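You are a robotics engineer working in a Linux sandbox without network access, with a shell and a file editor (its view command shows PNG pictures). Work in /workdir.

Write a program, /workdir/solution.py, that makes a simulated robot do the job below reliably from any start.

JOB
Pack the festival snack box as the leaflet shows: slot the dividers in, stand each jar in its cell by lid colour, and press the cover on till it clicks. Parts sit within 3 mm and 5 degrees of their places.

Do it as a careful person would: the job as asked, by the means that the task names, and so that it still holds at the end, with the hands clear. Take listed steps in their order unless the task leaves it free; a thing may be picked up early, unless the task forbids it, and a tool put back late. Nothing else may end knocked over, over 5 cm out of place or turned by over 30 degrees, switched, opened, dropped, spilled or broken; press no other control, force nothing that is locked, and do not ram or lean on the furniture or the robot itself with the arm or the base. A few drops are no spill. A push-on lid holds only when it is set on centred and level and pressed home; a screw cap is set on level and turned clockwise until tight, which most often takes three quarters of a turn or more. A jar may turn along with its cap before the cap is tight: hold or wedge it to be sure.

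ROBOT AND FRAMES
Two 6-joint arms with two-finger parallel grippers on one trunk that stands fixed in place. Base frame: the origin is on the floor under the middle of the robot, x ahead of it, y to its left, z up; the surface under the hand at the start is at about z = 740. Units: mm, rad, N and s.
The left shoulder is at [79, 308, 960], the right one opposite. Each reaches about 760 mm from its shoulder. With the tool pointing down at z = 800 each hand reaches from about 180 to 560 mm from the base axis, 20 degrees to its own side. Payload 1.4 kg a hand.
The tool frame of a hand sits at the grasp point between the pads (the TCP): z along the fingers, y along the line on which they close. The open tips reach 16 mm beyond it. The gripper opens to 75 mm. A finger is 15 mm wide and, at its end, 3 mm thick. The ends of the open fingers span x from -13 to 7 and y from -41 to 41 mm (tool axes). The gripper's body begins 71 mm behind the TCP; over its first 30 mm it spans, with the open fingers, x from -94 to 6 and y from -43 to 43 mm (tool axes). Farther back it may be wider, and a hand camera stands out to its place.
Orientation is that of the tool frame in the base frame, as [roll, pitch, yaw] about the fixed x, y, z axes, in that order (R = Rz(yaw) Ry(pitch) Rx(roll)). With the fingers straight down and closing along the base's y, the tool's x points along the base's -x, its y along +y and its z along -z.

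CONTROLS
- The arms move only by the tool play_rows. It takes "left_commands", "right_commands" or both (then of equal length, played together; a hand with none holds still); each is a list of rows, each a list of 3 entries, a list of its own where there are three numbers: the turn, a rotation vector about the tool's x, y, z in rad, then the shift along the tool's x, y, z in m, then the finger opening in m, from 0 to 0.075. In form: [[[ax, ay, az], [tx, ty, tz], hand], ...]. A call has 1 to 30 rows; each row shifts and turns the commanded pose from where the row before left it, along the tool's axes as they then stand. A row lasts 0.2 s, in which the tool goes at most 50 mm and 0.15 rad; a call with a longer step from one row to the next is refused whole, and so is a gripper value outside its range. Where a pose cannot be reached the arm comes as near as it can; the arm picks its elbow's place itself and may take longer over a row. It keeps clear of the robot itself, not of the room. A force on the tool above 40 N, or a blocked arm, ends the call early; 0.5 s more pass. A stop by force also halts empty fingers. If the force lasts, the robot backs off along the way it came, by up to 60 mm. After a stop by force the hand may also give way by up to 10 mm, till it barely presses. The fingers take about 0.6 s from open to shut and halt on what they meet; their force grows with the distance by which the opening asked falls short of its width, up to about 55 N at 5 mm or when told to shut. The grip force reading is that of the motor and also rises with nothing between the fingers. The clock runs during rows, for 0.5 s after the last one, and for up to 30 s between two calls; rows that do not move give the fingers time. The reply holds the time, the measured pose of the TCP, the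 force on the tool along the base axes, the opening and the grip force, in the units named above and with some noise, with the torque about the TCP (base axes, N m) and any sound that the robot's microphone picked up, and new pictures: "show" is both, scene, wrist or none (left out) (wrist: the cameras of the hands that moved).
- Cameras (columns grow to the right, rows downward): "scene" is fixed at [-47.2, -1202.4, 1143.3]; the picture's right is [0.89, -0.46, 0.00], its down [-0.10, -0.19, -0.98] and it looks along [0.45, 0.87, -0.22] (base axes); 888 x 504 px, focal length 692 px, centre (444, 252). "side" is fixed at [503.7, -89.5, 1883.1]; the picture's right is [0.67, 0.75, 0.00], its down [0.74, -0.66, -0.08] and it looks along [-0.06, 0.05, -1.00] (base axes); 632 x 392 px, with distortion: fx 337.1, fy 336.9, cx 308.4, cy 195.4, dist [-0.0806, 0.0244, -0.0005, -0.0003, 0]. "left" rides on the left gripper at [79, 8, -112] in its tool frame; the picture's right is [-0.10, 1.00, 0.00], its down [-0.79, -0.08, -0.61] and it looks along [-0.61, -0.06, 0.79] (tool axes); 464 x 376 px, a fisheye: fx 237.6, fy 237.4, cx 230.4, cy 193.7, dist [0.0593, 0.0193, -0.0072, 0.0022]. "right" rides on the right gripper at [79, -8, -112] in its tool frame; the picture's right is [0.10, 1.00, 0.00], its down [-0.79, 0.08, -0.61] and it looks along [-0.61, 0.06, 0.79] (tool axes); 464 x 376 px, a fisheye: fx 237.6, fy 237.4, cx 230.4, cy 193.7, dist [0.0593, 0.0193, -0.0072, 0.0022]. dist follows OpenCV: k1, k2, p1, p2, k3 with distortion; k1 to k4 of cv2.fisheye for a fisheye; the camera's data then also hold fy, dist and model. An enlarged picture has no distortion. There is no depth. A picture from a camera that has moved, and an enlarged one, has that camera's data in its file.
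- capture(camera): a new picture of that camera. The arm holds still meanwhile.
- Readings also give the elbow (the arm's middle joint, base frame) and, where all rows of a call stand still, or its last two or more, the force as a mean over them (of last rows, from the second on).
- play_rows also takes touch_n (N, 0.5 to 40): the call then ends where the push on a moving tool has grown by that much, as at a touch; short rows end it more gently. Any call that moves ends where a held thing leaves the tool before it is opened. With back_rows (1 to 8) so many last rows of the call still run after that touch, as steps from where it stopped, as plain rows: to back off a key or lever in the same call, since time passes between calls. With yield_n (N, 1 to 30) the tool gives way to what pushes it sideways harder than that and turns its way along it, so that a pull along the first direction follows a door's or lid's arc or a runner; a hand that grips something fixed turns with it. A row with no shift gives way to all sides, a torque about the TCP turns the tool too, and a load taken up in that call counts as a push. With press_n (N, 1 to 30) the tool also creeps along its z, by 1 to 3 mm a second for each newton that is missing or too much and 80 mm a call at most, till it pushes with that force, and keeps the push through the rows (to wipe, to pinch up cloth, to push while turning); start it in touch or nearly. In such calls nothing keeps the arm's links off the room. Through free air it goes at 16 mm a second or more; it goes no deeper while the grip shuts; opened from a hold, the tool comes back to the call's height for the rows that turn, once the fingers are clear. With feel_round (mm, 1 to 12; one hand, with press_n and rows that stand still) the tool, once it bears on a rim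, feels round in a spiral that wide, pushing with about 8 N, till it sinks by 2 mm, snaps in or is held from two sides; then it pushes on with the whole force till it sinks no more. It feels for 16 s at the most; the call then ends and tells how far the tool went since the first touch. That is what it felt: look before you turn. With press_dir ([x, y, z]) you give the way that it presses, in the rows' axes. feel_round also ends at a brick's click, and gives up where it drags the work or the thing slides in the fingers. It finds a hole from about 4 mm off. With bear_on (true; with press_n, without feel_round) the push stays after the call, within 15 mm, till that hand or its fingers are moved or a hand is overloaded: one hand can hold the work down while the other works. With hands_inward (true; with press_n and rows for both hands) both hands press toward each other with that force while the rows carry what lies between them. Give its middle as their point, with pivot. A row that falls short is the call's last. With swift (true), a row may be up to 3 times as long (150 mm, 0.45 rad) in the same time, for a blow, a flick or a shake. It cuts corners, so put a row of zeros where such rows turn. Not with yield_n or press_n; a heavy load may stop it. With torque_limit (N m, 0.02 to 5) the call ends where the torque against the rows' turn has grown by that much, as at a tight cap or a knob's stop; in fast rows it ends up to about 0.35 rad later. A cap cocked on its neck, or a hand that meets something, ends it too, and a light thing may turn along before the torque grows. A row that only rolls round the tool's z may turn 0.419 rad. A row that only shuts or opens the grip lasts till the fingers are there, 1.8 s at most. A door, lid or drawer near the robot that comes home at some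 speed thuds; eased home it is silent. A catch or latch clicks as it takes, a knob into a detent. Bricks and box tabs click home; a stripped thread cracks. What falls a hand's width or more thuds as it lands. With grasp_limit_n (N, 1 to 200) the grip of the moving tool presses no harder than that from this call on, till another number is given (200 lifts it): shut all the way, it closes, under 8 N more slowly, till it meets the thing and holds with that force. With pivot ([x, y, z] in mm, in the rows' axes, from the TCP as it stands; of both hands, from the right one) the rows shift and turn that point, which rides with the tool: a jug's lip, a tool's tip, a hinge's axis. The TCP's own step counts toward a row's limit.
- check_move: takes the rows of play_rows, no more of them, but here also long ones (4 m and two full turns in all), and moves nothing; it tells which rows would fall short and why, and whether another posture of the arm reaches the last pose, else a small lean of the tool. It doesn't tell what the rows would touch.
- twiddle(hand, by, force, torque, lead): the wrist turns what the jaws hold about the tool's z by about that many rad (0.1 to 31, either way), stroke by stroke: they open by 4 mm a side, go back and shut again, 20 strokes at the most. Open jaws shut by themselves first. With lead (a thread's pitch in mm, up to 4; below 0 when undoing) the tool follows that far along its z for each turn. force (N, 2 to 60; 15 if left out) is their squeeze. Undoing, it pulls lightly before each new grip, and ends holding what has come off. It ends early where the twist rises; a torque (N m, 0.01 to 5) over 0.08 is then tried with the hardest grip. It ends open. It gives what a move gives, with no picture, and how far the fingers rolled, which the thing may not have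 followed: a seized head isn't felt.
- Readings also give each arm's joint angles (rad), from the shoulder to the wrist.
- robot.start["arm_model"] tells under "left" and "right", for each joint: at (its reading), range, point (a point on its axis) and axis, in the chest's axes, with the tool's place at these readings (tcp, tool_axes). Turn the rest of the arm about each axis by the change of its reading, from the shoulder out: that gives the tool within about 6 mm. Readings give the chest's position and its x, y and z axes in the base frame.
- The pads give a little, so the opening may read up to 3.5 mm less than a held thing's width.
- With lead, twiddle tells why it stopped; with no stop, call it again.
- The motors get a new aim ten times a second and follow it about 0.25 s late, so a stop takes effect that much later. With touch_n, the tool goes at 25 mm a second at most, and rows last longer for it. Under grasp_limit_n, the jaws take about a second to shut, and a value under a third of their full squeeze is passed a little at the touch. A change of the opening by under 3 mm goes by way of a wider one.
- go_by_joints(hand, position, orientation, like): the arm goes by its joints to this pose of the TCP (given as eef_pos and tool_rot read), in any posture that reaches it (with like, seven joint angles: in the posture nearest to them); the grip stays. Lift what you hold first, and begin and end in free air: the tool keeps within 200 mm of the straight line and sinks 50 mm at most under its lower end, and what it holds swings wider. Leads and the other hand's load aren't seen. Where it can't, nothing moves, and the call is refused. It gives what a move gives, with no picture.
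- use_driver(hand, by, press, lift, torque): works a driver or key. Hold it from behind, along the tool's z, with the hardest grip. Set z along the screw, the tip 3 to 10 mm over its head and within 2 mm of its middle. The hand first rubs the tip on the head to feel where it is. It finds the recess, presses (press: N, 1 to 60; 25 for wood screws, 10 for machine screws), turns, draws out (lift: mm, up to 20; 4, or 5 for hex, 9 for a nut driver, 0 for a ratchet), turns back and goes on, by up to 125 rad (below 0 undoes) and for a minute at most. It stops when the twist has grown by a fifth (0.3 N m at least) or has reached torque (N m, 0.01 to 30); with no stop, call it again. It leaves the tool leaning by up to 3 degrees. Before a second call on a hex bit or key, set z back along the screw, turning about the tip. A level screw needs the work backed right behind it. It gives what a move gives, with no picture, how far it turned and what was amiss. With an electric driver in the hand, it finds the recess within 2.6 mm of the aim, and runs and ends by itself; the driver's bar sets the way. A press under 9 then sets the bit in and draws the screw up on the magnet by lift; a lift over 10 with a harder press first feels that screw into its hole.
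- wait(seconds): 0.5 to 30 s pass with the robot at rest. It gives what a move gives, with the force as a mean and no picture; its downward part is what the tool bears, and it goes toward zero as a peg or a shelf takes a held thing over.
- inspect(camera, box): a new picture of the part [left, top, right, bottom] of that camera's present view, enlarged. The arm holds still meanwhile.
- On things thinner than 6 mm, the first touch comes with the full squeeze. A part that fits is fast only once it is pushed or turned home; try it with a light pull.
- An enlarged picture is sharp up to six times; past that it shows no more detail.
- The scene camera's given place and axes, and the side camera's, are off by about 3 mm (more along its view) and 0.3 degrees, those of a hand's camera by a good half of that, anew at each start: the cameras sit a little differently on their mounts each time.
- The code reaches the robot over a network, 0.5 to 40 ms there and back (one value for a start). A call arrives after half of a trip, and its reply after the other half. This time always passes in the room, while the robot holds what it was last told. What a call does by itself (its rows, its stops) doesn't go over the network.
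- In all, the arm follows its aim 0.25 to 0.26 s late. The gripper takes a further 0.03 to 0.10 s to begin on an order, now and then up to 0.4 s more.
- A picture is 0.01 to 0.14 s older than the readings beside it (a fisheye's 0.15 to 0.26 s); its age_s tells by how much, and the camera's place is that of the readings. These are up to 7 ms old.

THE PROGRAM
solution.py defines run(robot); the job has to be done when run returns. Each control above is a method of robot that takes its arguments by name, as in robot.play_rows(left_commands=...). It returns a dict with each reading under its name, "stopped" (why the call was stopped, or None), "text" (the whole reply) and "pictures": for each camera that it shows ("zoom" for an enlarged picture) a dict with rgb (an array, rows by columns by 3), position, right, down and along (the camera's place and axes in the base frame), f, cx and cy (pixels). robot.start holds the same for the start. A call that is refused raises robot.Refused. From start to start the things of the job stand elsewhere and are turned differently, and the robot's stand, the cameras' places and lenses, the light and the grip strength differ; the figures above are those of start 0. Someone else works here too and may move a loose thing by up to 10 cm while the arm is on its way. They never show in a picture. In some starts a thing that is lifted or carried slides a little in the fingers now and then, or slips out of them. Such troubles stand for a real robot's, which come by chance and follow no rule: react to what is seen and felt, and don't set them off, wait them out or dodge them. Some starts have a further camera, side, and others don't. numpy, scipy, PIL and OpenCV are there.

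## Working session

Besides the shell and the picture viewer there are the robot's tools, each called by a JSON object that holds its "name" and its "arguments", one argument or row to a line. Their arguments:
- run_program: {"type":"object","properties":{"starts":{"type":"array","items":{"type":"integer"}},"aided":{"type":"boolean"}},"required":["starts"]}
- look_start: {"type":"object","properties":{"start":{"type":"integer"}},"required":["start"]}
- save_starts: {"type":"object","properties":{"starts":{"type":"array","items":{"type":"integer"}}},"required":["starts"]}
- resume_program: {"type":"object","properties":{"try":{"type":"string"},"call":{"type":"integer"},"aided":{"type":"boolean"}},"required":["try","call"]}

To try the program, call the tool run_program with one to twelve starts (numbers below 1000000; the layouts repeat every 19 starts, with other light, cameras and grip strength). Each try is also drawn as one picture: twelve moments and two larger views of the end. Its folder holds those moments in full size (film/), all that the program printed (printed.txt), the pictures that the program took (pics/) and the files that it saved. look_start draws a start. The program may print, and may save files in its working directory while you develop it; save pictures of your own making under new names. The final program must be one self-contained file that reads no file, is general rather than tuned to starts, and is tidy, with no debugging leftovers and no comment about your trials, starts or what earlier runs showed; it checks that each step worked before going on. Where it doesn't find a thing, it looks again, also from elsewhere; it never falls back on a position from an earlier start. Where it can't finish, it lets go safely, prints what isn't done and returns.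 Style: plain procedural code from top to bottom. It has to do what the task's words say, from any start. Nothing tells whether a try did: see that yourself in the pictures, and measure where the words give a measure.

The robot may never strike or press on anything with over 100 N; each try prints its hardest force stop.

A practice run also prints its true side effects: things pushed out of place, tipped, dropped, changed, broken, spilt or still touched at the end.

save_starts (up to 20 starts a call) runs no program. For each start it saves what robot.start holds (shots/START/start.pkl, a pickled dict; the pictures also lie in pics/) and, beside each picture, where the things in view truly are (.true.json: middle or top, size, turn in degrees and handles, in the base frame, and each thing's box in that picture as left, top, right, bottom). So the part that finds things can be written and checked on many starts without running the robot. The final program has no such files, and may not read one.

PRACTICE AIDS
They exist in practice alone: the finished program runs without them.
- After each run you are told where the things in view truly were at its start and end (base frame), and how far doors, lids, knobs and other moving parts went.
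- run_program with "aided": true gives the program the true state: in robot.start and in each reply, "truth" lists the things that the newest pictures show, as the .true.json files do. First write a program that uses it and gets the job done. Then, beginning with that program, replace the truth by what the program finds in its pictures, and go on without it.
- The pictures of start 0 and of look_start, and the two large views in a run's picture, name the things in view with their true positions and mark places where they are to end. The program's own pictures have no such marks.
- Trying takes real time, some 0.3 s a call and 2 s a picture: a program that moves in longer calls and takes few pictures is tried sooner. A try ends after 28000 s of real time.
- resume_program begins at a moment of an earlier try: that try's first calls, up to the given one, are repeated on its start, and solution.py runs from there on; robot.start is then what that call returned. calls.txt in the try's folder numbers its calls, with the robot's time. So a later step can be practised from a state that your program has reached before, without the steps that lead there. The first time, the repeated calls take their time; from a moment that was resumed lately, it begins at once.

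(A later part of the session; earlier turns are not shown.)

```bash
cd /workdir && cat src/p6_find.py src/p7_plan.py src/p8_steps.py my/dev.py my/dbg.py my/show.py
```

```text
# ---------------------------------------------------------------- finding the parts

GRID = 2.0
GRID_X, GRID_Y = np.arange(150, 870, GRID), np.arange(-700, 800, GRID)
# Seen from above, each kind is a patch: its height, its half sizes, and the step in which its turn is tried.
PATCH = dict(box=(15, 84, 113, 0.1), cover=(2, 92, 122, 0.035), long=(28, 115, 1.5, 0.025), short=(16, 86, 5, 0.06),
             **{colour: (49, 21, 21, np.pi) for colour in COLOURS})


def evidence(pic, kind):
    """How much each pixel looks like a part of this kind."""
    rgb = cv2.GaussianBlur(pic['rgb'], (0, 0), 0.8)
    tints = tint(rgb)
    if kind in ('long', 'cover'):
        level = np.log(rgb.min(2) + 8) if kind == 'long' else np.ascontiguousarray(tints[..., 1])
        ridge = np.tanh(cv2.morphologyEx(level, cv2.MORPH_TOPHAT, np.ones((11, 11))) / 0.2)
        return ridge * likeness(tints, PAINT_NUMBER['bright' if kind == 'long' else 'gold'])
    paint = PAINT_NUMBER[dict(box='gold', short='orange').get(kind, kind)]
    return likeness(tints, paint) * np.clip(tints @ USUAL[paint] / (USUAL[paint] @ USUAL[paint]) / 0.6, 0, 1)


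def stencil(kind, yaw):
    """Weights that reward evidence on the kind's patch and punish it just around."""
    _, half_x, half_y, _ = PATCH[kind]
    size = int(np.hypot(half_x, half_y) / GRID) + 6
    x, y = np.mgrid[-size:size + 1, -size:size + 1] * GRID
    beyond = np.maximum(np.abs(x * np.cos(yaw) + y * np.sin(yaw)) - half_x, np.abs(y * np.cos(yaw) - x * np.sin(yaw)) - half_y)
    if kind in COLOURS:
        beyond = np.hypot(x, y) - half_x
    if kind == 'cover':
        beyond = np.abs(beyond) - 2.5
    on, around = beyond < 0.5, (beyond > 4) & (beyond < 10)
    return (on / on.sum() - 0.8 * around / around.sum()).astype(np.float32)


def candidates(w, pic, kind):
    """Poses at which a part of this kind may stand, the likeliest first."""
    height, half_x, half_y, step = PATCH[kind]
    ground = np.stack(np.meshgrid(GRID_X, GRID_Y, [BOARD + height], indexing='ij'), -1)[:, :, 0]
    uv = project(pic, apply(inv(pose(w, pic['camera']) @ pic['turn']), ground))
    chart = sample(evidence(pic, kind).astype(np.float32), uv) * in_picture(pic, uv)
    best, best_yaw = np.full(chart.shape, -1.0), np.zeros(chart.shape)
    for yaw in np.arange(-np.pi / 2, np.pi / 2, step):
        match = cv2.filter2D(chart, -1, stencil(kind, yaw), borderType=cv2.BORDER_CONSTANT)
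        best_yaw[match > best] = yaw
        best = np.maximum(best, match)
    found = []
    while best.max() > 0.2 and len(found) < 8:
        at = np.unravel_index(best.argmax(), best.shape)
        found.append(shift(*ground[at][:2], BOARD, best_yaw[at]))
        near = np.abs(apply(inv(found[-1]), ground))
        best[(near[..., 0] < 1.5 * half_x) & (near[..., 1] < half_y + 12)] = -1
    return found


def overlaps(w, kind, T):
    """Whether a part at T would stand in a known one."""
    core = apply(T, np.vstack([FEET[kind] * share + [0, 0, 10] for share in (0, 0.2, 0.4, 0.6)]))
    return any(clearance(core, [BLOCK[other]['planes'] @ inv(pose(w, name))]) < 5 for name, other in w['kind'].items())


def missing(w):
    return [name for name in w['wanted'] if name not in w['kind']]


def discover(w, pic):
    """Looks in a picture for the parts whose places are not known."""
    for kind in dict.fromkeys(w['wanted'][name] for name in missing(w)):
        for T in candidates(w, pic, kind):
            names = [name for name in missing(w) if w['wanted'][name] == kind]
            if not names or overlaps(w, kind, T) or length(T[:3, 3] - pose(w, pic['camera'])[:3, 3]) > (800 if kind == 'box' else 480):
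                continue
            sigma, share, count = dict(box=([15, 15, 0, 0, 0, 0.08], 0.5, 150), cover=([4, 4, 0, 0, 0, 0.03], 0.5, 130),
                                       long=([8, 2, 0, 0, 0, 0.02], 0.55, 70), short=([6, 4, 0, 0, 0, 0.04], 0.65, 45)
                                       ).get(kind, ([3, 3, 0, 0, 0, 0], 0.8, 24))
            set_state(w, names[0], T, sigma)
            w['kind'][names[0]] = kind
            if not measure(w, pic, names[0], share, count):
                del w['kind'][names[0]]


def nearer_hand(point):
    return min(HANDS, key=lambda hand: length(point - SHOULDER[hand]))


def search(w, points, distance=330.0):
    """Looks at these points, and then again from other sides, until every wanted part is found."""
    for turn, tilt in ((0, 0), (0.6, 0.2), (-0.6, 0.1)):
        for point in points:
            if not missing(w):
                return True
            pic = view(w, nearer_hand(point), point, distance, turn, tilt)
            if pic:
                discover(w, pic)
    return not missing(w)


def find_box(w):
    """Finds the box and calibrates both arms on it."""
    w['wanted'] = {'box': 'box'}
    if not search(w, [np.array([x, y, BOARD]) for x in (520, 380, 640) for y in (80, -120, 280, -320)], 450):
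        return False
    for hand in HANDS:
        for distance, turn, tilt in ((330, 0, 0.1), (230, 0.7 * SIDE[hand], 0), (230, -0.6 * SIDE[hand], 0)):
            view(w, hand, pose(w, 'box')[:3, 3], distance, turn, tilt)
    return True


def find_parts(w, plan):
    kinds = ['long'] * 2 + ['short'] * 3 + ['cover'] + [colour for row in plan for colour in row]
    w['wanted'].update({f'{kind} {kinds[:i].count(kind) + 1}': kind for i, kind in enumerate(kinds)})
    around = [(-90, -230), (-90, -370), (70, -350), (70, -210), (-160, 1), (-140, 270), (0, 270), (0, 0), (-60, 430), (0, -500)]
    return search(w, [apply(pose(w, 'box'), [x, y, 0]) for x, y in around])


def read_leaflet(w):
    w['walls'] = [np.array([[-0.866, 0, 0.5, 110], [0, -1, 0, -95], [0, 1, 0, -330], [0, 0, 1, -270]]) @ inv(pose(w, 'box'))]
    return [['blue', 'yellow', 'green', 'red'], ['green', 'red', 'red', 'green'], ['red', 'green', 'yellow', 'blue']]


# ---------------------------------------------------------------- choosing a grasp

GRIP_HEIGHT = dict(long=20.5, short=20.5, cover=56.5, **dict.fromkeys(COLOURS, 44.5))
GRIP_WIDTH = dict(long=3.0, short=3.0, cover=30.0, **dict.fromkeys(COLOURS, 44.0))
OPEN_GAP = dict(long=22.0, short=22.0, cover=60.0, **dict.fromkeys(COLOURS, 58.0))
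RELEASE_GAP = dict(long=18.0, short=18.0, cover=60.0, **dict.fromkeys(COLOURS, 52.0))


def grip_frame(kind, heading, tilt, along=0.0):
    """The tool's pose in the frame of the part that it holds."""
    R = tool_axes(heading, tilt)
    return frame(R, [along, 0, GRIP_HEIGHT[kind]] - R @ PAD)


def pose_cost(w, hand, T, points, things):
    cost = max(strain(w, hand, T), strain(w, hand, shift(z=38) @ T))
    if cost == np.inf:
        return cost
    room = clearance(apply(T, points), things)
    return cost + (max(7 - room, 0) / 3) ** 2 if room > -1 else np.inf


def plan_transfer(w, name, source, goal, hands=HANDS):
    """The easiest way to take a part from source to goal: its cost, the hand, and the tool's pose at each end."""
    kind, things = w['kind'][name], obstacles(w, name)
    headings = np.arange(24) * np.pi / 12
    turns = [shift(yaw=turn) for turn in (headings if kind in COLOURS else (0, np.pi))]
    if kind in COLOURS:
        grips = itertools.product([0], np.arange(0, 0.95, 0.1), [0], [0])
    elif kind == 'cover':
        grips = itertools.product(headings[:12], np.arange(0, 0.75, 0.1), [0], [0])
    else:
        alongs = (-20, -42, -74, 20) if kind == 'long' else (0, -52)
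        grips = itertools.product([0], np.arange(0, 0.75, 0.1), alongs, sorted(np.arange(-5, 6) * 0.03, key=abs))
    best = dict(cost=np.inf)
    for hand, (heading, tilt, along, lean) in itertools.product(hands, grips):
        plan = dict(cost=2 * tilt ** 2 + (along / 60) ** 2 + (along > 0) + 50 * abs(lean), hand=hand, lean=abs(lean))
        grip = grip_frame(kind, heading, tilt, along)
        for end, T, gap in (('put', goal, RELEASE_GAP[kind]), ('take', source, OPEN_GAP[kind])):
            if plan['cost'] < best['cost']:
                points = hand_points(w, hand, gap)
                poses = [T @ turn @ frame(rot([lean * (end == 'put'), 0, 0]), 0) @ grip for turn in turns]
                costs = [pose_cost(w, hand, tool, points, things) for tool in poses]
                plan.update({'cost': plan['cost'] + min(costs), end: poses[np.argmin(costs)]})
        if plan['cost'] < best['cost']:
            best = plan
    return best


# ---------------------------------------------------------------- taking and putting

def attach(w, name, hand):
    """From now on the part rides with the tool; the pads have centred it and set it straight between them."""
    T, H = relate(w, hand, name)
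    kind = w['kind'][name]
    held = apply(inv(T), PAD) * [kind in HALF_LENGTH, 0, 1]
    across = T[1, :3] * [kind not in HALF_LENGTH, 1, 0]
    R = rot(np.cross(T[:3, :3] @ across / length(across), [0, 1, 0])) @ T[:3, :3]
    T = frame(R, apply(T, held) * [1, 0, 1] - R @ held)
    A = adjoint(inv(T) @ shift(*PAD))
    turn = 0.012 if kind in HALF_LENGTH else 0.03
    set_state(w, name, T, [0.7, 0.3, 0.7, turn, turn, turn], hand, A @ np.diag([1, 0, 1, 0, 1, 0]) @ np.linalg.inv(A) @ H)
    w['arm'][hand]['holds'] = name


def let_go(w, hand, rests_at, sigma):
    arm = w['arm'][hand]
    name, arm['holds'] = arm['holds'], None
    set_state(w, name, rests_at, sigma)
    set_gap(w, hand, RELEASE_GAP[w['kind'][name]])
    move(w, hand, shift(z=45) @ pose(w, hand), speed=15)


def take(w, name, hand, tool):
    """Picks a part up, looking at it anew on the way down."""
    kind, arm = w['kind'][name], w['arm'][hand]
    grip = inv(pose(w, name)) @ tool
    park(w, OTHER[hand])
    arm['gap'] = 75.0
    travel(w, hand, shift(z=70) @ tool)
    arm['gap'] = OPEN_GAP[kind]
    for height, within in ((26, 2.5), (0, 1.2)):
        if name not in look(w, hand)['seen']:
            return False
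        goal = shift(z=height) @ pose(w, name) @ grip
        move(w, hand, goal, speed=15)
        settle(w, hand, goal, PAD + corners((-30, 30), (0,), (0,)), within)
    look(w, hand)
    set_gap(w, hand, 0.0)
    if not -5 < arm['width'] - GRIP_WIDTH[kind] < 3:
        set_gap(w, hand, OPEN_GAP[kind])
        return False
    attach(w, name, hand)
    look(w, hand)  # DEV
    move(w, hand, shift(z=40) @ pose(w, hand), speed=15)
    return name in look(w, hand)['seen']


def aim_for(w, hand, goal, tool):
    """The goal of the held part, turned by its symmetry so that the tool gets the planned heading."""
    name = w['arm'][hand]['holds']
    turn = yaw_of(inv(goal) @ tool @ w['value'][name])
    return goal @ shift(yaw=turn if w['kind'][name] in COLOURS else np.pi * np.round(turn / np.pi))


def tool_for(w, hand, goal, height):
    return shift(z=height) @ goal @ inv(w['value'][w['arm'][hand]['holds']])


def line_up(w, hand, goal, height, within, watched):
    """Holds the part just above its goal, until the pictures show it there."""
    name = w['arm'][hand]['holds']
    feet = FEET[w['kind'][name]]
    for _ in range(5):
        look(w, hand)
        if watched:
            look(w, OTHER[hand], goal[:3, 3] + [0, 0, height], 85)
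        sideways, up = misfit(pose(w, name), shift(z=height) @ goal, feet)
        if sideways < within + 0.3 and up < within + 1.8:
            return True
        settle(w, hand, tool_for(w, hand, goal, height), apply(w['value'][name], feet), within)
    return False


def push(w, hand, point, forces, wiggle=0.0):
    """Bears straight down through a point of the tool, a row for each force. Each joint is led by its share."""
    q = w['arm'][hand]['q']
    lead = -jacobian(hand, q, point)[2] / STIFFNESS
    swing = wiggle * BAND * [1, 0, 0, 1, 1, 1]
    return play(w, hand, [q + lead * force + swing * (-1) ** i for i, force in enumerate(forces)] + [q + lead * forces[-1]])


def put_jar(w, name, hand, goal, plan):
    goal = aim_for(w, hand, goal, plan['put'])
    travel(w, hand, tool_for(w, hand, goal, 40))
    line_up(w, hand, goal, 40, 2.5, False)
    move(w, hand, tool_for(w, hand, goal, 3), speed=12)
    line_up(w, hand, goal, 3, 0.8, False)
    move(w, hand, tool_for(w, hand, goal, -1))
    look(w, hand)  # DEV
    let_go(w, hand, shift(*pose(w, name)[:2, 3], goal[2, 3]), [2, 2, 0, 0, 0, 0])
    return name in look(w, hand)['seen']


def put_divider(w, name, hand, goal, plan):
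    upright = aim_for(w, hand, goal, plan['put'])
    lean = np.copysign(plan['lean'], (plan['put'] @ w['value'][name])[2, 1])
    goal = upright @ frame(rot([lean, 0, 0]), 0)
    travel(w, hand, tool_for(w, hand, goal, 50))
    watched = watch(w, hand, goal[:3, 3] + [0, 0, 30])
    loosen(w, name, [2, 0, 2, 0, 0.03, 0])
    line_up(w, hand, goal, 50, 8, watched)
    move(w, hand, tool_for(w, hand, goal, 34), speed=12)
    line_up(w, hand, goal, 34, 1.0, watched)
    move(w, hand, tool_for(w, hand, goal, 18), speed=6)
    look(w, OTHER[hand], goal[:3, 3] + [0, 0, 20], 85)  # DEV
    if not lean:
        move(w, hand, tool_for(w, hand, goal, -2), speed=6, wiggle=1.6)
        look(w, OTHER[hand], goal[:3, 3] + [0, 0, 20], 85)  # DEV
        push(w, hand, PAD, [2, 4, 6, 8, 8])
        look(w, OTHER[hand], goal[:3, 3] + [0, 0, 20], 85)  # DEV
        push(w, hand, PAD, [4, 0])
    let_go(w, hand, upright, [0.4, 0.3, 2, 0.01, 0.02, 0.003])
    look(w, OTHER[hand], goal[:3, 3] + [0, 0, 20], 85)
    return name in look(w, hand)['seen']


def put_cover(w, name, hand, goal, plan):
    goal = aim_for(w, hand, goal, plan['put'])
    travel(w, hand, tool_for(w, hand, goal, 55))
    watched = watch(w, hand, goal[:3, 3] + [0, 0, 20])
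    loosen(w, name, [2, 0, 2, 0.02, 0.03, 0.02])
    line_up(w, hand, goal, 55, 5, watched)
    move(w, hand, tool_for(w, hand, goal, 16), speed=12)
    line_up(w, hand, goal, 16, 0.8, watched)
    move(w, hand, tool_for(w, hand, goal, 0), speed=5)
    for force in (5, 10, 15, 20, 25, 30, 35):
        push(w, hand, PAD, [force - 3, force, force])
        look(w, OTHER[hand], goal[:3, 3] + [0, 0, 20], 85)  # DEV
    push(w, hand, PAD, [20, 10, 0])
    let_go(w, hand, goal, [1, 1, 4, 0.02, 0.02, 0.01])
    look(w, OTHER[hand], goal[:3, 3] + [0, 0, 20], 85)
    return name in look(w, hand)['seen']


def pack(w, kind, place):
    goal = pose(w, 'box') @ place
    plans = {name: plan_transfer(w, name, pose(w, name), goal) for name in w['kind']
             if w['kind'][name] == kind and name not in w['packed']}
    name = min(plans, key=lambda name: plans[name]['cost'], default=None)
    if name is None or plans[name]['cost'] == np.inf:
        return False
    plan = plans[name]
    if not take(w, name, plan['hand'], plan['take']):
        return False
    put = put_jar if kind in COLOURS else put_cover if kind == 'cover' else put_divider
    w['packed'][name] = place
    return put(w, name, plan['hand'], goal, plan)


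def run(robot):
    w = new_world(robot)
    if not find_box(w):
        return
    plan = read_leaflet(w)
    find_parts(w, plan)
    steps = [('long', shift(x, 0, FLOOR, np.pi / 2)) for x in (PITCH / 2, -PITCH / 2)]
    steps += [('short', shift(0, y, FLOOR)) for y in (-PITCH, 0, PITCH)]
    steps += [(colour, shift((1 - i) * PITCH, (1.5 - j) * PITCH, FLOOR)) for i, row in enumerate(plan) for j, colour in enumerate(row)]
    steps += [('cover', shift(z=23))]
    for kind, place in steps:
        if not pack(w, kind, place):
            print('failed', kind)
            if any(arm['holds'] for arm in w['arm'].values()):
                return
    for hand in HANDS:
        park(w, hand)


# ======== development only: tracing
import os,pickle,time,inspect as _insp,traceback
np.set_printoptions(precision=1,suppress=True,linewidth=250)
_T=dict(n=0,f=None,truth=None,t0=time.time(),reply={},clock=0)
def _tr(*a):
    if _T['f'] is None: _T['f']=open('trace.txt','w')
    print(_T['n'],*a,file=_T['f'],flush=True)
def _v(T): d=untwist(T);return f"{d[:3]}{np.degrees(d[3:])}"
class _Robot:
    def __init__(s,r): s.r=r;s.start=r.start;s.Refused=r.Refused
    def __getattr__(s,k):
        def f(**kw):
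            _T['n']+=1
            try: r=getattr(s.r,k)(**kw)
            except s.Refused as e: _tr('REFUSED',k,e);raise
            _T['reply']=r;_T['clock']=r.get('clock',_T['clock'])
            if r.get('stopped'): _tr('STOP',r['stopped'])
            for l in r['text'].splitlines():
                if any(x in l for x in('sound','click','thud','out of reach','crack')): _tr('NOTE',l)
            return r
        return f
def _wrap(name,after=None,before=None):
    f=globals()[name]
    def g(*a,**k):
        b=before(*a,**k) if before else None
        r=f(*a,**k)
        if after: after(r,b,*a,**k)
        return r
    globals()[name]=g
def _snap(w): return pickle.dumps({k:v for k,v in w.items() if k!='robot'})
def _after_look(pic,b,w,hand,*a,**k):
    r=_T['reply'];shot={k:v for k,v in r['pictures']['zoom'].items() if k!='rgb'}
    with open('snaps.pkl','ab') as f: pickle.dump(dict(n=_T['n'],w=b,hand=hand,shot=shot,truth=r.get('truth')),f)
    s=' '.join(f"{n.replace(' ','')}{'' if ok else '!'}:{f['share']:.2f}/{f['marks']}"+(f"/z{length(f['z']):.0f}" if length(f['z'])>3 else '') for n,ok,f,d in pic.get('fits',[]) if f['marks']>=10 and (not ok or length(f['z'])>3 or n in('box',_T.get('name'))))
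    n=_T.get('name')
    if n in w['kind']:
        T=pose(w,n);k=w['kind'][n];c=apply(T,[0,0,26 if k in COLOURS else 14])
        s+=f" | at {c} tilt{np.degrees(T[2,:2])}"
        if _T.get('goal') is not None and length((T-_T['goal'])[:2,3])<20: s+=f" off{(T-_T['goal'])[:3,3]}"
        tr=[t for t in r.get('truth') or [] if 'centre' in t]
        if tr:
            t=min(tr,key=lambda t:length(t['centre']-c))
            if length(t['centre']-c)<30: s+=f" true{t['centre']}"
        if w['parent'][n]: s+=f" pad{apply(inv(w['value'][n]),PAD)}"
    _tr('look',hand[0],s)
_wrap('look',_after_look,lambda w,*a,**k:_snap(w))
def _after_move(r,b,w,hand,goal,*a,**k):
    T=pose(w,hand);_tr('move',hand[0],goal[:3,3].round(),'err',(T-goal)[:3,3],np.degrees(rotvec(T[:3,:3]@goal[:3,:3].T)),'F',w['arm'][hand]['force'].round(),'w',w['arm'][hand]['width'])
_wrap('move',_after_move)
_wrap('settle',lambda r,b,w,hand,goal,pts,within:_T['n']>b[0] and _tr('settle',hand[0],r,_T['n']-b[0],np.array(b[1]),np.array(misfit(pose(w,hand),goal,pts))),lambda w,hand,goal,pts,within:(_T['n'],misfit(pose(w,hand),goal,pts)))
_wrap('push',lambda r,b,w,hand,p,forces,*a,**k:_tr('push',forces[-1],'dq',np.degrees(w['arm'][hand]['q']-b[0]),'lead',np.degrees(w['arm'][hand]['lead']),'d',(pose(w,hand)-b[1])[:3,3],'F',w['arm'][hand]['force']),lambda w,hand,*a,**k:(w['arm'][hand]['q'],pose(w,hand)))
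_wrap('set_gap',lambda r,b,w,hand,gap:_tr('gap',gap,w['arm'][hand]['width'],_T['reply'].get(hand+'_grasp_force'),'moved',(pose(w,hand)-b)[:3,3]),lambda w,hand,gap:pose(w,hand))
_wrap('discover',lambda r,b,w,pic,*a:_tr('discover',[(n,pose(w,n)[:2,3].round().tolist()) for n in w['kind'] if n not in b[0]],'rejected',[(n,round(float(f['share']),2),f['count']) for n,ok,f,d in pic.get('fits',[])[b[1]:] if not ok and f['share']>.45],round(time.time()-b[2],1)),lambda w,pic,*a:(set(w['kind']),len(pic.get('fits',[])),time.time()))
def _before_take(w,name,hand,tool,*a):
    _T['name']=name;_tr('== TAKE',name,hand,tool[:3,3].round(),'tilt',round(np.degrees(np.arcsin(-tool[2,0]))),'heading',round(np.degrees(np.arctan2(-tool[0,1],tool[1,1]))),'t',_T['clock'])
_wrap('take',lambda r,*a:r is True or _tr('TAKE ->',r),_before_take)
def _before_pack(w,kind,place,*a): _T['goal']=pose(w,'box')@place;_T['w']=w;_tr('==== PACK',kind,place[:2,3],'box',pose(w,'box')[:2,3],round(np.degrees(yaw_of(pose(w,'box'))),2))
_wrap('pack',lambda r,*a:r or _tr('PACK FAILED'),_before_pack)
_run=run
def run(robot):
    pickle.dump(robot.start,open('start.pkl','wb'))
    try: _run(_Robot(robot))
    finally: _tr('END real',round(time.time()-_T['t0']),'cpu',round(time.process_time()))
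import sys,pickle,time,glob,types,copy,os,json
for _f in sorted(glob.glob('/workdir/src/p*.py')): exec(compile(open(_f).read(),_f,'exec'))
np.set_printoptions(precision=2,suppress=True,linewidth=180)
def draw(pic,txt='',sc=1):
    im=np.ascontiguousarray(pic['rgb'][:,:,::-1].astype(np.uint8))
    if sc!=1: im=cv2.resize(im,None,fx=sc,fy=sc,interpolation=cv2.INTER_CUBIC)
    for name,seen,f,d in pic.get('fits',[]):
        if d is None: continue
        for p,g in zip(*d[:2]): cv2.circle(im,tuple(np.rint(((p+.5)*sc-.5)*16).astype(int)),14,((255,255,0) if seen else (0,0,0)) if g else (255,0,255),-1,cv2.LINE_AA,4)
    cv2.putText(im,txt,(3,im.shape[0]-8),0,.5,(255,255,255),1)
    return im
def mont(ims,cols=4,out='/workdir/my/a.png',sc=1):
    ims=list(ims);h=max(i.shape[0] for i in ims);W=max(i.shape[1] for i in ims)
    ims=[np.pad(i,((0,h-i.shape[0]),(0,W-i.shape[1]),(0,0))) for i in ims]
    while len(ims)%cols: ims.append(ims[0]*0)
    M=np.vstack([np.hstack(ims[i:i+cols]) for i in range(0,len(ims),cols)])
    cv2.imwrite(out,cv2.resize(M,None,fx=sc,fy=sc,interpolation=cv2.INTER_AREA))
KIND={'long divider':'long','short divider':'short','boondi jar':'blue','laddu jar':'yellow','murukku jar':'green','chegodi jar':'red'}
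def snaps(run):
    run=glob.glob(f'/workdir/runs/{run}')[0];start=pickle.load(open(run+'/start.pkl','rb'))
    files=sorted(glob.glob(run+'/pics/*_zoom.png'),key=lambda f:int(os.path.basename(f).split('_')[0]))
    with open(run+'/snaps.pkl','rb') as f:
        for file in files:
            try: s=pickle.load(f)
            except EOFError: return
            s['run']=run;s['file']=file;s['start']=start;yield s
def load(s):
    w=pickle.loads(s['w']);w['robot']=types.SimpleNamespace(start=s['start'])
    f=s['file']
    return w,picture_of(w,s['hand'],dict(s['shot'],rgb=cv2.imread(f)[:,:,::-1]))
exec(open('/workdir/my/dbg.py').read())
run=sys.argv[1];ns=list(map(int,sys.argv[2].split(',')));sc=float(sys.argv[3]) if len(sys.argv)>3 else 1;ims=[]
for s in snaps(run):
    if s['n'] in ns:
        w,pic=load(s)
        if len(sys.argv)<5: measure_all(w,pic)
        ims.append(draw(pic,str(s['n']),sc))
mont(ims,min(len(ims),int(4.1/sc)))
```

```bash
cd /workdir && ls runs; ls runs/011_start3 | head; ls runs/011_start3/pics | wc -l; du -sh runs; wc runs/011_start3/trace.txt; sed -n 1,30p runs/011_start3/calls.txt; awk '{print $3}' runs/011_start3/calls.txt | sort | uniq -c | sort -rn | head
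```

```text
002_start8
003_start8
004_start12
004_start8
005_start12
006_start18
007_start12
008_start12
009_start0
009_start1
009_start16
009_start2
009_start5
009_start6
010_start16
011_start12
011_start3
calls.txt
film
film.png
pics
printed.txt
snaps.pkl
solution.py
start.pkl
trace.txt
536
637M	runs
  728 13595 73122 runs/011_start3/trace.txt
1 3.2 s play_rows
2 5.5 s play_rows
3 5.5 s inspect
4 8.3 s play_rows
5 8.3 s inspect
6 11.0 s play_rows
7 12.3 s play_rows
8 12.3 s inspect
9 13.8 s play_rows
10 17.9 s play_rows
11 19.2 s play_rows
12 19.2 s inspect
13 20.7 s play_rows
14 26.8 s play_rows
15 31.7 s play_rows
16 31.8 s inspect
17 34.4 s play_rows
18 35.8 s play_rows
19 35.8 s inspect
20 37.5 s play_rows
21 41.5 s play_rows
22 43.0 s play_rows
23 43.0 s inspect
24 44.4 s play_rows
25 47.8 s play_rows
26 47.8 s inspect
27 53.9 s play_rows
28 53.9 s inspect
29 58.0 s play_rows
30 58.1 s inspect
    788 s
```

```bash
cd /workdir && sed -n 1,175p runs/011_start3/trace.txt | cut -c1-210; tail -3 runs/011_start3/calls.txt; tail -1 runs/011_start3/trace.txt
```

```text
1 move r [ 190. -500.  980.] err [-2.2 -0.2  2.9] [-1.1 -0.3  0. ] F [ 2. -2.  1.] w 74.9
2 move l [ 394.  132. 1042.] err [-0.8  0.5 -3.2] [0.4 0.3 0.5] F [-3.  2. -2.] w 74.9
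3 look l 
3 discover [('box', [464.0, -4.0])] rejected [] 0.6
4 move l [417.  22. 947.] err [ 0.6 -1.5 -0.2] [-0.6 -0.1 -0.1] F [-4.  3. -1.] w 74.9
5 look l box:0.77/419/z4
6 move l [448. -15. 897.] err [ 2.4 -2.3  2.2] [-0.7 -0.7 -0.3] F [-5.  4. -0.] w 74.9
7 move l [448. -15. 862.] err [-1.9  0.2 -3.4] [0.4 0.5 0.1] F [2. 0. 1.] w 74.9
8 look l box:0.80/390
9 move l [447. -15. 897.] err [ 2.  -0.1  1.6] [-0.5 -0.4  0.2] F [-3.  4. -0.] w 74.9
10 move l [451.  -2. 897.] err [-0.5 -1.5  3.3] [-0.1 -0.2  0.3] F [-0.  0.  1.] w 74.9
11 move l [451.  -2. 862.] err [-0.5  1.7 -0.1] [0.4 0.6 0.2] F [ 5. -4.  1.] w 74.9
12 look l box:0.81/363
13 move l [449.  -1. 897.] err [-0.   0.1  3.5] [-0.5 -0.8 -0.2] F [-4.  2. -0.] w 74.9
14 move l [190. 500. 980.] err [0.3 1.9 3.3] [ 1.  -0.5 -0.1] F [2. 2. 2.] w 74.9
15 move r [414. -36. 949.] err [-1.9  1.   0.6] [0.7 0.6 0.1] F [-3. -3. -1.] w 74.9
16 look r box:0.76/358
17 move r [452.   4. 897.] err [3.9 2.7 2.3] [ 0.7 -1.1  0.4] F [-3. -3. -1.] w 74.9
18 move r [452.   4. 862.] err [-1.7  0.  -3.1] [-0.2  0.5  0.2] F [1. 1. 1.] w 74.9
19 look r box:0.78/389
20 move r [447.   4. 897.] err [ 0.7 -0.3  2.1] [ 0.2 -0.2 -0.3] F [-3. -4. -1.] w 74.9
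21 move r [455. -11. 897.] err [-1.5 -3.2 -6.2] [-0.8  1.3 -0.4] F [2. 1. 1.] w 74.9
22 move r [455. -11. 862.] err [-1.7 -3.  -3.8] [-0.6  0.6 -0.2] F [ 5.  3. -0.] w 74.9
23 look r box:0.67/371
24 move r [455. -15. 897.] err [2.5 1.4 2.8] [ 0.6 -1.   0.2] F [-4. -3. -1.] w 74.9
25 move r [ 349. -232.  955.] err [-0.3  0.3  0.8] [-0.1 -0.6  0.3] F [3. 2. 1.] w 74.9
26 look r box:0.80/205
26 discover [('long 1', [243.0, -168.0]), ('long 2', [328.0, -1.0]), ('blue 1', [405.0, -328.0]), ('blue 2', [406.0, -253.0]), ('yellow 1', [287.0, -316.0]), ('yellow 2', [541.0, -176.0]), ('green 1', [341.0, -
27 move r [ 351. -362.  955.] err [-5.  -1.  -0.5] [-0.3  1.   0.1] F [-2.  1. -1.] w 74.9
28 look r box:0.64/73 green1:0.97/36/z3 red1:1.00/27/z4
28 discover [('red 2', [256.0, -390.0]), ('green 3', [414.0, -430.0])] rejected [('red 3', 0.96, 22)] 1.9
29 move r [ 490. -343.  951.] err [ 0.1 -0.8  0.1] [-0.2  0.  -0.1] F [-4. -0. -1.] w 74.9
30 look r box:0.93/27
30 discover [('red 3', [475.0, -317.0]), ('red 4', [575.0, -273.0]), ('green 4', [440.0, -195.0])] rejected [] 1.9
31 move r [ 489. -216.  951.] err [0.3 0.5 0.5] [-0.  -0.1 -0.2] F [-4. -1. -1.] w 74.9
32 look r box:0.86/241
32 discover [] rejected [] 1.6
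33 move r [285. -16. 955.] err [-0.5  0.5  1.3] [ 0.4  0.1 -0.9] F [3. 2. 1.] w 74.9
34 look r box:0.77/297 long1!:0.16/64
34 discover [] rejected [] 1.7
35 move r [ 190. -500.  980.] err [-2.1  0.2  1.8] [-1.1  0.  -0.1] F [ 2. -2.  0.] w 74.9
36 move l [304. 262. 953.] err [ 0.9 -1.1 -2.6] [-0.5  0.7  0. ] F [0. 0. 1.] w 74.9
37 look l box:0.91/152
37 discover [('short 1', [354.0, 278.0]), ('short 2', [319.0, 278.0]), ('short 3', [284.0, 279.0]), ('cover 1', [483.0, 286.0])] rejected [] 1.9
37 ==== PACK long [29.  0.] box [464.1  -4.3] -0.98
37 == TAKE long 2 right [327. -24. 780.] tilt 17 heading 89 t 77.3
38 move l [190. 500. 980.] err [-2.6 -0.7  3.6] [0.9 0.1 0.1] F [ 2. -1. -2.] w 74.9
40 move r [327. -24. 897.] err [ 1.2  0.9 -0.6] [ 0.1  0.2 -0.4] F [-2. -3. -1.] w 74.9
41 move r [327. -24. 850.] err [-1.2 -1.5 -1.6] [-0.4  0.3 -0.2] F [ 0. -0.  2.] w 74.9
42 look r box:0.70/120 long1!:0.32/69 long2:0.96/101 short1!:0.40/111 cover1!:0.32/179 | at [327.6  -1.8 766. ] tilt[0. 0.] true[330.0, 0.0, 766.0]
43 move r [327. -24. 806.] err [-1.1 -1.2 -1.9] [-0.4  0.2 -0.3] F [0. 0. 1.] w 22.3
44 look r box:0.85/142 long1!:0.40/45 long2:0.75/130 cover1!:0.38/74 | at [327.7  -1.8 766. ] tilt[0. 0.] true[330.0, 0.0, 766.0]
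45 move r [327. -24. 780.] err [-1.3 -2.1 -2.3] [-0.4  0.3 -0. ] F [-0.  1.  1.] w 22.3
46 settle r True 1 [2.6 2.5] [0.8 1.4]
47 look r box:0.78/120 long1!:0.27/33 long2:0.64/166 | at [327.6  -1.9 766. ] tilt[0. 0.] true[330.0, 0.0, 766.0]
48 gap 0.0 1.8 54.6 moved [-2.6  0.5 -0. ]
49 look r box:0.80/148 long1!:0.29/35/z3 long2:0.84/37 | at [327.1  -2.6 765.9] tilt[-0.5  1. ] true[330.0, 0.0, 766.0] pad[-18.7   0.   21.2]
50 move r [327. -24. 821.] err [2.6 1.8 2.2] [ 0.7 -0.6 -0. ] F [ 1. -0. -2.] w 1.8
51 look r box:0.82/159 long2:0.63/68 long1!:0.38/47 | at [329.7  -0.8 808.3] tilt[0.2 0.1] true[332.0, 2.0, 808.0] pad[-18.9   0.   21. ]
52 move r [329. -22. 897.] err [2.5 1.5 3.6] [ 0.5 -0.4 -0.1] F [-0.  0. -2.] w 1.8
53 move r [493. -26. 897.] err [ 0.3 -0.7 -0.6] [ 0.2  0.2 -0.4] F [-5. -3. -1.] w 1.8
54 move r [493. -26. 835.] err [-1.7 -2.9 -6. ] [-0.8  0.9 -0.3] F [ 2. -0.  1.] w 1.8
55 move l [327. 103. 942.] err [ 1.2 -0.2  4.6] [-0.1 -0.7  0.2] F [ 2. -0.  1.] w 74.9
56 look r box:0.83/317 long2!:0.88/76/z7 short3!:0.33/57 | at [492.1  -8.2 811.8] tilt[-1.   0.8] off[-1.2 -3.6 41.8] true[497.0, -1.0, 812.0] pad[-18.5   0.1  21.3]
57 look l box:0.79/225 long2:0.91/174 | at [492.1  -5.  812.4] tilt[-0.3  0.7] off[-1.2 -0.3 42.4] true[497.0, -1.0, 812.0] pad[-21.3   0.1  20.9]
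58 move r [493. -28. 819.] err [-1.   0.5 -1.7] [-0.2  0.4 -0.2] F [ 4.  2. -0.] w 1.8
59 look r box:0.80/314 long2:0.84/67 short3!:0.39/46 | at [491.1  -5.5 801.1] tilt[-0.4  0.4] off[-2.1 -0.8 31.1] true[496.0, -2.0, 801.0] pad[-21.2   0.1  21. ]
60 look l box:0.81/232 long2:0.91/163/z5 | at [491.3  -5.4 802.2] tilt[-0.4  0.3] off[-1.9 -0.7 32.2] true[496.0, -2.0, 802.0] pad[-21.3   0.1  20.5]
63 move r [493. -28. 818.] err [-0.   0.4  0.4] [-0.1  0.2 -0.1] F [ 1.  0. -2.] w 1.8
63 settle r True 3 [2.5 2.6] [0.4 0.5]
64 look r box:0.84/312 long2:0.80/69 short3!:0.41/51 | at [493.9  -3.6 803.9] tilt[-0.  -0.1] off[ 0.8  1.2 33.9] true[497.0, -1.0, 803.0] pad[-21.    0.1  20.8]
65 look l box:0.94/189 long2:0.77/167/z5 | at [493.7  -3.5 803. ] tilt[-0.1  0. ] off[ 0.6  1.2 33. ] true[497.0, -1.0, 803.0] pad[-20.8   0.1  20.8]
67 settle r True 2 [1.5 1.3] [0.8 1.7]
68 look r box:0.80/314 long2:0.79/70 | at [493.3  -3.4 806.1] tilt[0.2 0.2] off[ 0.1  1.4 36.1] true[497.0, -1.0, 806.0] pad[-20.9   0.1  21.1]
69 look l box:0.93/192 long2:0.83/172 | at [493.2  -3.5 805.7] tilt[0.1 0.2] off[-0.   1.4 35.7] true[497.0, -1.0, 806.0] pad[-20.8   0.1  21.1]
74 move r [493. -28. 819.] err [-0.3 -1.1 -2.5] [-0.3  0.2  0. ] F [ 4.  2. -1.] w 1.8
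74 settle r False 5 [1.4 1.9] [1.4 3.3]
75 look r box:0.80/314 long2:0.77/70 short3!:0.39/46 | at [491.5  -6.6 798.9] tilt[-0.5  0.5] off[-1.7 -1.9 28.9] true[496.0, -3.0, 801.0] pad[-20.8   0.1  21.2]
76 look l box:0.78/235 long2!:0.62/167/z9 | at [491.5  -6.6 798.8] tilt[-0.5  0.5] off[-1.7 -1.9 28.8] true[497.0, -3.0, 802.0] pad[-20.8   0.1  21.3]
77 move r [493. -28. 819.] err [-1.  -1.6 -2.7] [-0.4  0.5 -0.2] F [-1. -1. -1.] w 1.8
79 settle r True 3 [2.6 6.3] [0.3 0.9]
80 look r box:0.78/317/z4 long2:0.79/71 short3!:0.38/53 | at [495.5  -5.  806.2] tilt[-0.1 -0.1] off[ 2.4 -0.3 36.2] true[498.0, -2.0, 806.0] pad[-20.6   0.1  21.2]
81 look l box:0.94/195 long2:0.81/175 | at [495.3  -5.1 806.1] tilt[-0.2 -0.1] off[ 2.2 -0.4 36.1] true[498.0, -2.0, 806.0] pad[-20.5   0.1  21.1]
82 settle r True 1 [2.4 2.4] [0.5 0.4]
83 move r [493. -28. 803.] err [-0.4  0.9  1. ] [0.  0.2 0.2] F [-0.  2.  1.] w 1.8
84 look l box:0.92/258 long2:0.93/168 | at [492.8  -4.6 789.4] tilt[-0.1  0.1] off[-0.3  0.1 19.4] true[496.0, -1.0, 789.0] pad[-20.5   0.1  21. ]
85 move r [493. -28. 783.] err [0.4 0.5 3. ] [ 0.2 -0.1  0.2] F [0. 1. 2.] w 1.8
86 look l box:0.91/313 long2:0.97/157 | at [492.8  -4.6 770.4] tilt[-0. -0.] off[-0.4  0.2  0.4] true[496.0, -1.0, 770.0] pad[-20.6   0.1  20.9]
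87 push 8 dq [ 0.1  0.1  0.   0.1  0.1 -0.1] lead [-0.1  2.8  1.6  1.4 -0.5 -0.1] d [-0.2  1.1 -0.9] F [-0.5 -1.5  4.2]
88 look l box:0.92/314 long2:0.97/158 | at [492.7  -3.9 770.1] tilt[0.1 0. ] off[-0.4  0.9  0.1] true[496.0, -1.0, 770.0] pad[-20.6   0.1  20.9]
89 push 0 dq [-0.  -0.2 -0.1 -0.1 -0.   0.1] lead [ 0.   0.2  0.1  0.1  0.  -0.1] d [ 0.4 -0.8  0.8] F [ 0.3  0.7 -0.6]
90 gap 18.0 18.0 0.0 moved [-0.  0.  0.]
91 move r [493. -28. 831.] err [ 0.9 -0.3 -3.1] [-0.1  0.3 -0.1] F [-0. -0. -1.] w 18.0
92 look l box:0.92/343 long2:0.98/153 | at [493.2  -4.7 769.8] tilt[-0.1  0. ] off[ 0.   0.  -0.2] true[496.0, -1.0, 770.0]
93 look r box:0.87/311 long2:0.90/73 | at [493.1  -4.8 770.1] tilt[-0.   0.1] off[-0.   0.   0.1] true[496.0, -1.0, 770.0]
93 ==== PACK long [-29.   0.] box [464.8  -4.3] -0.98
93 == TAKE long 1 right [ 242. -187.  780.] tilt 0 heading 89 t 165.5
94 move l [190. 500. 980.] err [ 1.  -0.4 -0.7] [-0.4 -0.1  0.1] F [-1. -2. -1.] w 74.9
95 move r [493. -26. 897.] err [2.1 0.5 1.5] [ 0.5 -0.4 -0.1] F [-5. -3. -1.] w 74.5
96 move r [ 242. -187.  897.] err [ 0.  -0.9  1.5] [ 0.6 -0.4  0.1] F [ 2.  1. -1.] w 74.5
97 move r [ 242. -187.  850.] err [-3.2 -2.8 -3.1] [-0.5  1.  -0.2] F [-0. -1.  1.] w 74.5
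98 look r box:0.70/23 yellow1:0.86/14/z3 long1!:0.31/134 | at [ 242.6 -167.2  766. ] tilt[0. 0.]
98 TAKE -> False
98 PACK FAILED
98 ==== PACK short [  0. -58.] box [464.8  -4.3] -0.97
98 == TAKE short 1 left [355. 281. 780.] tilt 23 heading -91 t 177.5
99 move r [ 237. -192.  897.] err [2.8 1.9 4.7] [ 1.1 -1.3 -0.1] F [-0.  0. -2.] w 22.0
101 move r [ 190. -500.  980.] err [-0.1 -0.7 -2.2] [0.4 0.7 0.1] F [-1.  2. -1.] w 22.0
103 move l [355. 281. 897.] err [-1.1  0.9 -3. ] [0.1 0.4 0.1] F [0. 1. 0.] w 74.9
104 move l [355. 281. 850.] err [-1.4  0.7 -1.4] [-0.   0.7  0. ] F [ 0. -1.  2.] w 74.9
105 look l box:0.84/186 short1:0.86/133 long1:0.77/77/z5 | at [354.7 278.4 766. ] tilt[0. 0.] true[352.0, 280.0, 766.0]
106 move l [355. 282. 806.] err [-1.2  0.4 -2.3] [ 0.1  0.7 -0.2] F [ 1. -0.  1.] w 22.3
107 look l box:0.79/120 short1:0.82/108 | at [354.6 278.4 766. ] tilt[0. 0.] true[352.0, 280.0, 766.0]
108 move l [355. 282. 780.] err [-1.9 -0.1 -0.9] [-0.1  0.7 -0.3] F [-0.  0.  1.] w 22.3
113 settle l False 5 [2. 1.] [2.  0.9]
114 look l box:0.71/59 short1:0.85/109 | at [354.6 278.4 766. ] tilt[0. 0.] true[352.0, 280.0, 766.0]
115 gap 0.0 2.2 54.9 moved [ 0.4 -0.4  0.1]
116 look l box:0.69/71 short1:0.82/45 long2!:0.30/10 | at [354.5 278.4 766.1] tilt[ 0.2 -0.4] true[352.0, 280.0, 766.0] pad[ 1.9 -0.2 19.3]
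117 move l [355. 283. 819.] err [1.6 0.4 3.4] [-0.  -0.5  0.1] F [ 0.  0. -1.] w 2.2
118 look l box:0.83/170 short1:0.96/45 | at [358.3 279.1 809.3] tilt[ 0.3 -1.1] true[354.0, 280.0, 810.0] pad[ 1.5 -0.2 19.5]
119 move l [358. 284. 897.] err [1.4 0.4 3.9] [ 0.2 -0.8  0.2] F [ 0.  0. -2.] w 2.2
120 move l [459. -62. 897.] err [-0.6 -0.1  4.2] [ 0.1  0.1 -0.4] F [-2.  4. -0.] w 2.2
121 move l [459. -62. 833.] err [-2.9  1.6 -4.3] [ 0.7  0.6 -0.2] F [ 1. -1. -0.] w 2.2
122 move r [ 282. -161.  933.] err [ 1.9 -3.9  5. ] [-0.2 -1.1 -1.3] F [ 2. -0.  1.] w 74.5
123 look l box:0.84/288 short1:1.00/46 | at [462.2 -61.1 812.5] tilt[ 0.5 -0.6] off[-1.8  1.4 42.5] true[466.0, -57.0, 813.0] pad[ 1.5 -0.3 21.6]
124 look r box:0.88/255 short1:0.76/85 cover1!:0.40/75 | at [462.3 -61.1 812.3] tilt[ 0.3 -0.6] off[-1.6  1.4 42.3] true[466.0, -57.0, 813.0] pad[ 1.6 -0.3 21.8]
125 move l [459. -62. 819.] err [-1.9  1.5  0.2] [0.5 0.5 0. ] F [ 1. -2. -0.] w 2.2
126 look l box:0.83/282 short1:0.96/46 | at [462.  -60.3 804.4] tilt[ 0.4 -0.5] off[-2.   2.2 34.4] true[464.0, -56.0, 806.0] pad[ 1.5 -0.3 21.7]
127 look r box:0.81/267 short1:0.77/81/z4 cover1!:0.40/82 | at [461.5 -60.  805.3] tilt[ 0.5 -0.5] off[-2.4  2.5 35.3] true[464.0, -56.0, 806.0] pad[ 1.2 -0.3 21.3]
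129 move l [460. -62. 819.] err [0.5 0.3 1. ] [-0.1  0.2  0.2] F [-1.  1. -2.] w 2.2
129 settle l True 2 [3.5 2. ] [0.7 1.3]
130 look l box:0.85/276 short1:0.98/45 | at [463.  -61.8 803.8] tilt[ 0.3 -0.1] off[-0.9  0.5 33.8] true[466.0, -58.0, 806.0] pad[ 1.1 -0.2 21.3]
131 look r box:0.84/260 short1:0.88/82/z4 | at [462.7 -61.5 804.5] tilt[ 0.5 -0. ] off[-1.2  0.9 34.5] true[466.0, -58.0, 806.0] pad[ 0.9 -0.2 21. ]
136 settle l False 5 [1.6 1.3] [0.9 1.4]
137 look l box:0.84/278 short1:1.00/46 | at [463.5 -62.2 803.1] tilt[0.2 0.2] off[-0.4  0.1 33.1] true[467.0, -58.0, 804.0] pad[ 0.9 -0.2 21.1]
138 look r box:0.85/260 short1:0.79/84 cover1!:0.36/85 | at [463.5 -62.2 803.2] tilt[0.1 0.2] off[-0.4  0.1 33.2] true[467.0, -58.0, 804.0] pad[ 0.9 -0.2 21. ]
139 move l [460. -62. 802.] err [ 0.3 -0.5  7.6] [ 0.2 -0.7 -0. ] F [-1. -1.  7.] w 2.2
140 look r box:0.85/252 short1:0.84/80 | at [464.5 -63.3 796.1] tilt[-0.8 -0.2] off[ 0.9 -0.9 26.1] true[468.0, -59.0, 797.0] pad[ 0.9 -0.2 21. ]
141 move l [460. -62. 782.] err [-1.  -0.5  2.1] [ 0.2 -0.1 -0. ] F [-1.  2.  0.] w 2.2
142 look r box:0.76/239 short1:0.73/52/z3 cover1!:0.21/95 | at [463.8 -61.2 771. ] tilt[-0.1 -0.2] off[-0.1  1.2  1. ] true[466.0, -58.0, 770.0] pad[ 0.8 -0.2 20.8]
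143 push 8 dq [-0.1  0.   0.1 -0.  -0.2 -0. ] lead [ 0.1  3.   1.5  2.  -0.6 -0. ] d [ 0.8  0.4 -0.5] F [ 0.2 -0.5  5. ]
144 look r box:0.79/242 short1:0.59/34/z5 cover1!:0.25/95 | at [462.9 -61.3 768.6] tilt[ 0.2 -0.2] off[-1.1  1.1 -1.4] true[466.0, -58.0, 770.0] pad[ 1.  -0.2 21. ]
145 push 0 dq [ 0.  -0.1 -0.1 -0.   0.1  0. ] lead [-0.   0.1  0.1  0.  -0.1 -0. ] d [0.3 0.9 0.2] F [-0.4  0.   1. ]
146 gap 18.0 18.0 0.1 moved [-0.1 -0.   0.1]
147 move l [459. -60. 828.] err [-0.5  1.  -4.8] [0.2 0.2 0. ] F [-0. -0. -2.] w 18.0
148 look r box:0.84/271 short1:0.84/43 | at [464.  -62.2 767.8] tilt[1.2 0. ] off[-0.2  0.2 -2.2] true[466.0, -58.0, 770.0]
149 look l box:0.83/293 short1:0.54/87 | at [464.  -62.2 767.7] tilt[ 1.1 -0.2] off[-0.2  0.2 -2.3] true[466.0, -58.0, 770.0]
149 ==== PACK short [0. 0.] box [464.6  -4.5] -0.96
149 == TAKE short 3 left [284. 281. 780.] tilt 11 heading -91 t 265.8
150 move r [ 190. -500.  980.] err [ 0.6 -0.4 -1. ] [ 0.5  0.3 -0.1] F [-1.  2. -1.] w 74.5
151 move l [459. -61. 897.] err [ 2.7 -1.5  3.4] [-0.7 -0.6  0.1] F [-4.  4. -1.] w 74.9
152 move l [284. 281. 897.] err [1.2 1.3 1.6] [-0.5 -0.9  0.9] F [ 2. -0. -1.] w 74.9
153 move l [284. 281. 850.] err [-2.7  2.4 -3.2] [0.2 0.9 0.2] F [0. 1. 1.] w 74.9
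154 look l box:0.95/22 short3:0.86/107 cover1:0.62/150/z3 long1:0.85/26/z4 | at [284.1 279.6 766. ] tilt[0. 0.] true[282.0, 280.0, 766.0]
155 move l [284. 281. 806.] err [-2.4  0.3 -3.5] [0.  1.  0.4] F [0. 1. 2.] w 22.0
157 settle l True 2 [2.8 3.5] [1.3 0.7]
158 look l box:0.90/42 short3:0.72/108 | at [284.2 279.6 766. ] tilt[0. 0.] true[282.0, 280.0, 766.0]
159 move l [284. 281. 780.] err [-4.   0.  -3.7] [ 0.2  0.7 -0.1] F [-0.  1.  2.] w 22.0
160 settle l True 1 [4.1 3.8] [1.2 0.2]
161 look l short3:0.79/108 | at [284.2 279.6 766. ] tilt[0. 0.] true[282.0, 280.0, 766.0]
162 gap 0.0 2.2 54.9 moved [-0.  -0.3 -0.1]
163 look l box:1.00/14 short3:0.70/47 | at [284.2 279.7 766.1] tilt[-0.3  0.1] true[282.0, 280.0, 766.0] pad[ 0.2  0.5 19.7]
164 move l [285. 281. 820.] err [ 2.2 -0.2  2. ] [-0.2 -0.7  0.2] F [-0. -0. -2.] w 2.2
165 look l box:0.86/84 short3:0.98/47 | at [289.4 279.  809.2] tilt[-0.2  1.3] true[285.0, 280.0, 808.0] pad[ 0.4  0.5 19.4]
166 move l [290. 280. 897.] err [ 1.9 -0.1  2.6] [-0.2 -0.9  0.2] F [ 0.  0. -2.] w 2.2
167 move l [463.  -4. 897.] err [ 2.  -0.7  1.3] [-0.5 -0.3 -0.1] F [-2.  2. -0.] w 2.2
168 move l [463.  -4. 833.] err [-0.8  1.1 -0.7] [0.1 0.3 0.1] F [ 0. -0.  0.] w 2.2
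169 move r [ 306. -112.  952.] err [ 1.1 -1.3  4.3] [-0.1 -0.5 -0.7] F [2. 1. 2.] w 74.5
170 look l box:0.81/357 short3:0.94/47 | at [464.8  -4.3 818. ] tilt[-0.1  0. ] off[ 0.1  0.3 48. ] true[467.0, 0.0, 818.0] pad[ 0.9  0.5 20.3]
171 look r box:0.80/323 short3:0.79/85 | at [464.9  -4.2 818.2] tilt[0.4 0. ] off[ 0.3  0.3 48.2] true[467.0, 0.0, 818.0] pad[ 0.9  0.4 20. ]
172 move l [464.  -4. 818.] err [0.5 0.4 1.9] [-0.1  0.1  0.3] F [0. 0. 2.] w 2.2
173 look l box:0.84/319 short3:0.92/48 | at [463.9  -4.7 806.4] tilt[-0.2 -0. ] off[-0.8 -0.2 36.4] true[466.0, 0.0, 807.0] pad[ 1.1  0.4 20.1]
174 look r box:0.74/332 short3:0.82/84 | at [463.9  -4.8 806.5] tilt[-0.2 -0. ] off[-0.7 -0.3 36.5] true[466.0, -1.0, 807.0] pad[ 1.1  0.4 19.9]
177 move l [464.  -4. 818.] err [ 0.5 -0.9  1.3] [-0.3 -0.1 -0.2] F [-5.  3. -1.] w 2.2
179 settle l False 5 [0.8 2.9] [1.1 1.5]
786 1337.7 s inspect
787 1343.5 s play_rows
788 1348.4 s play_rows
788 END real 1534 cpu 93
```

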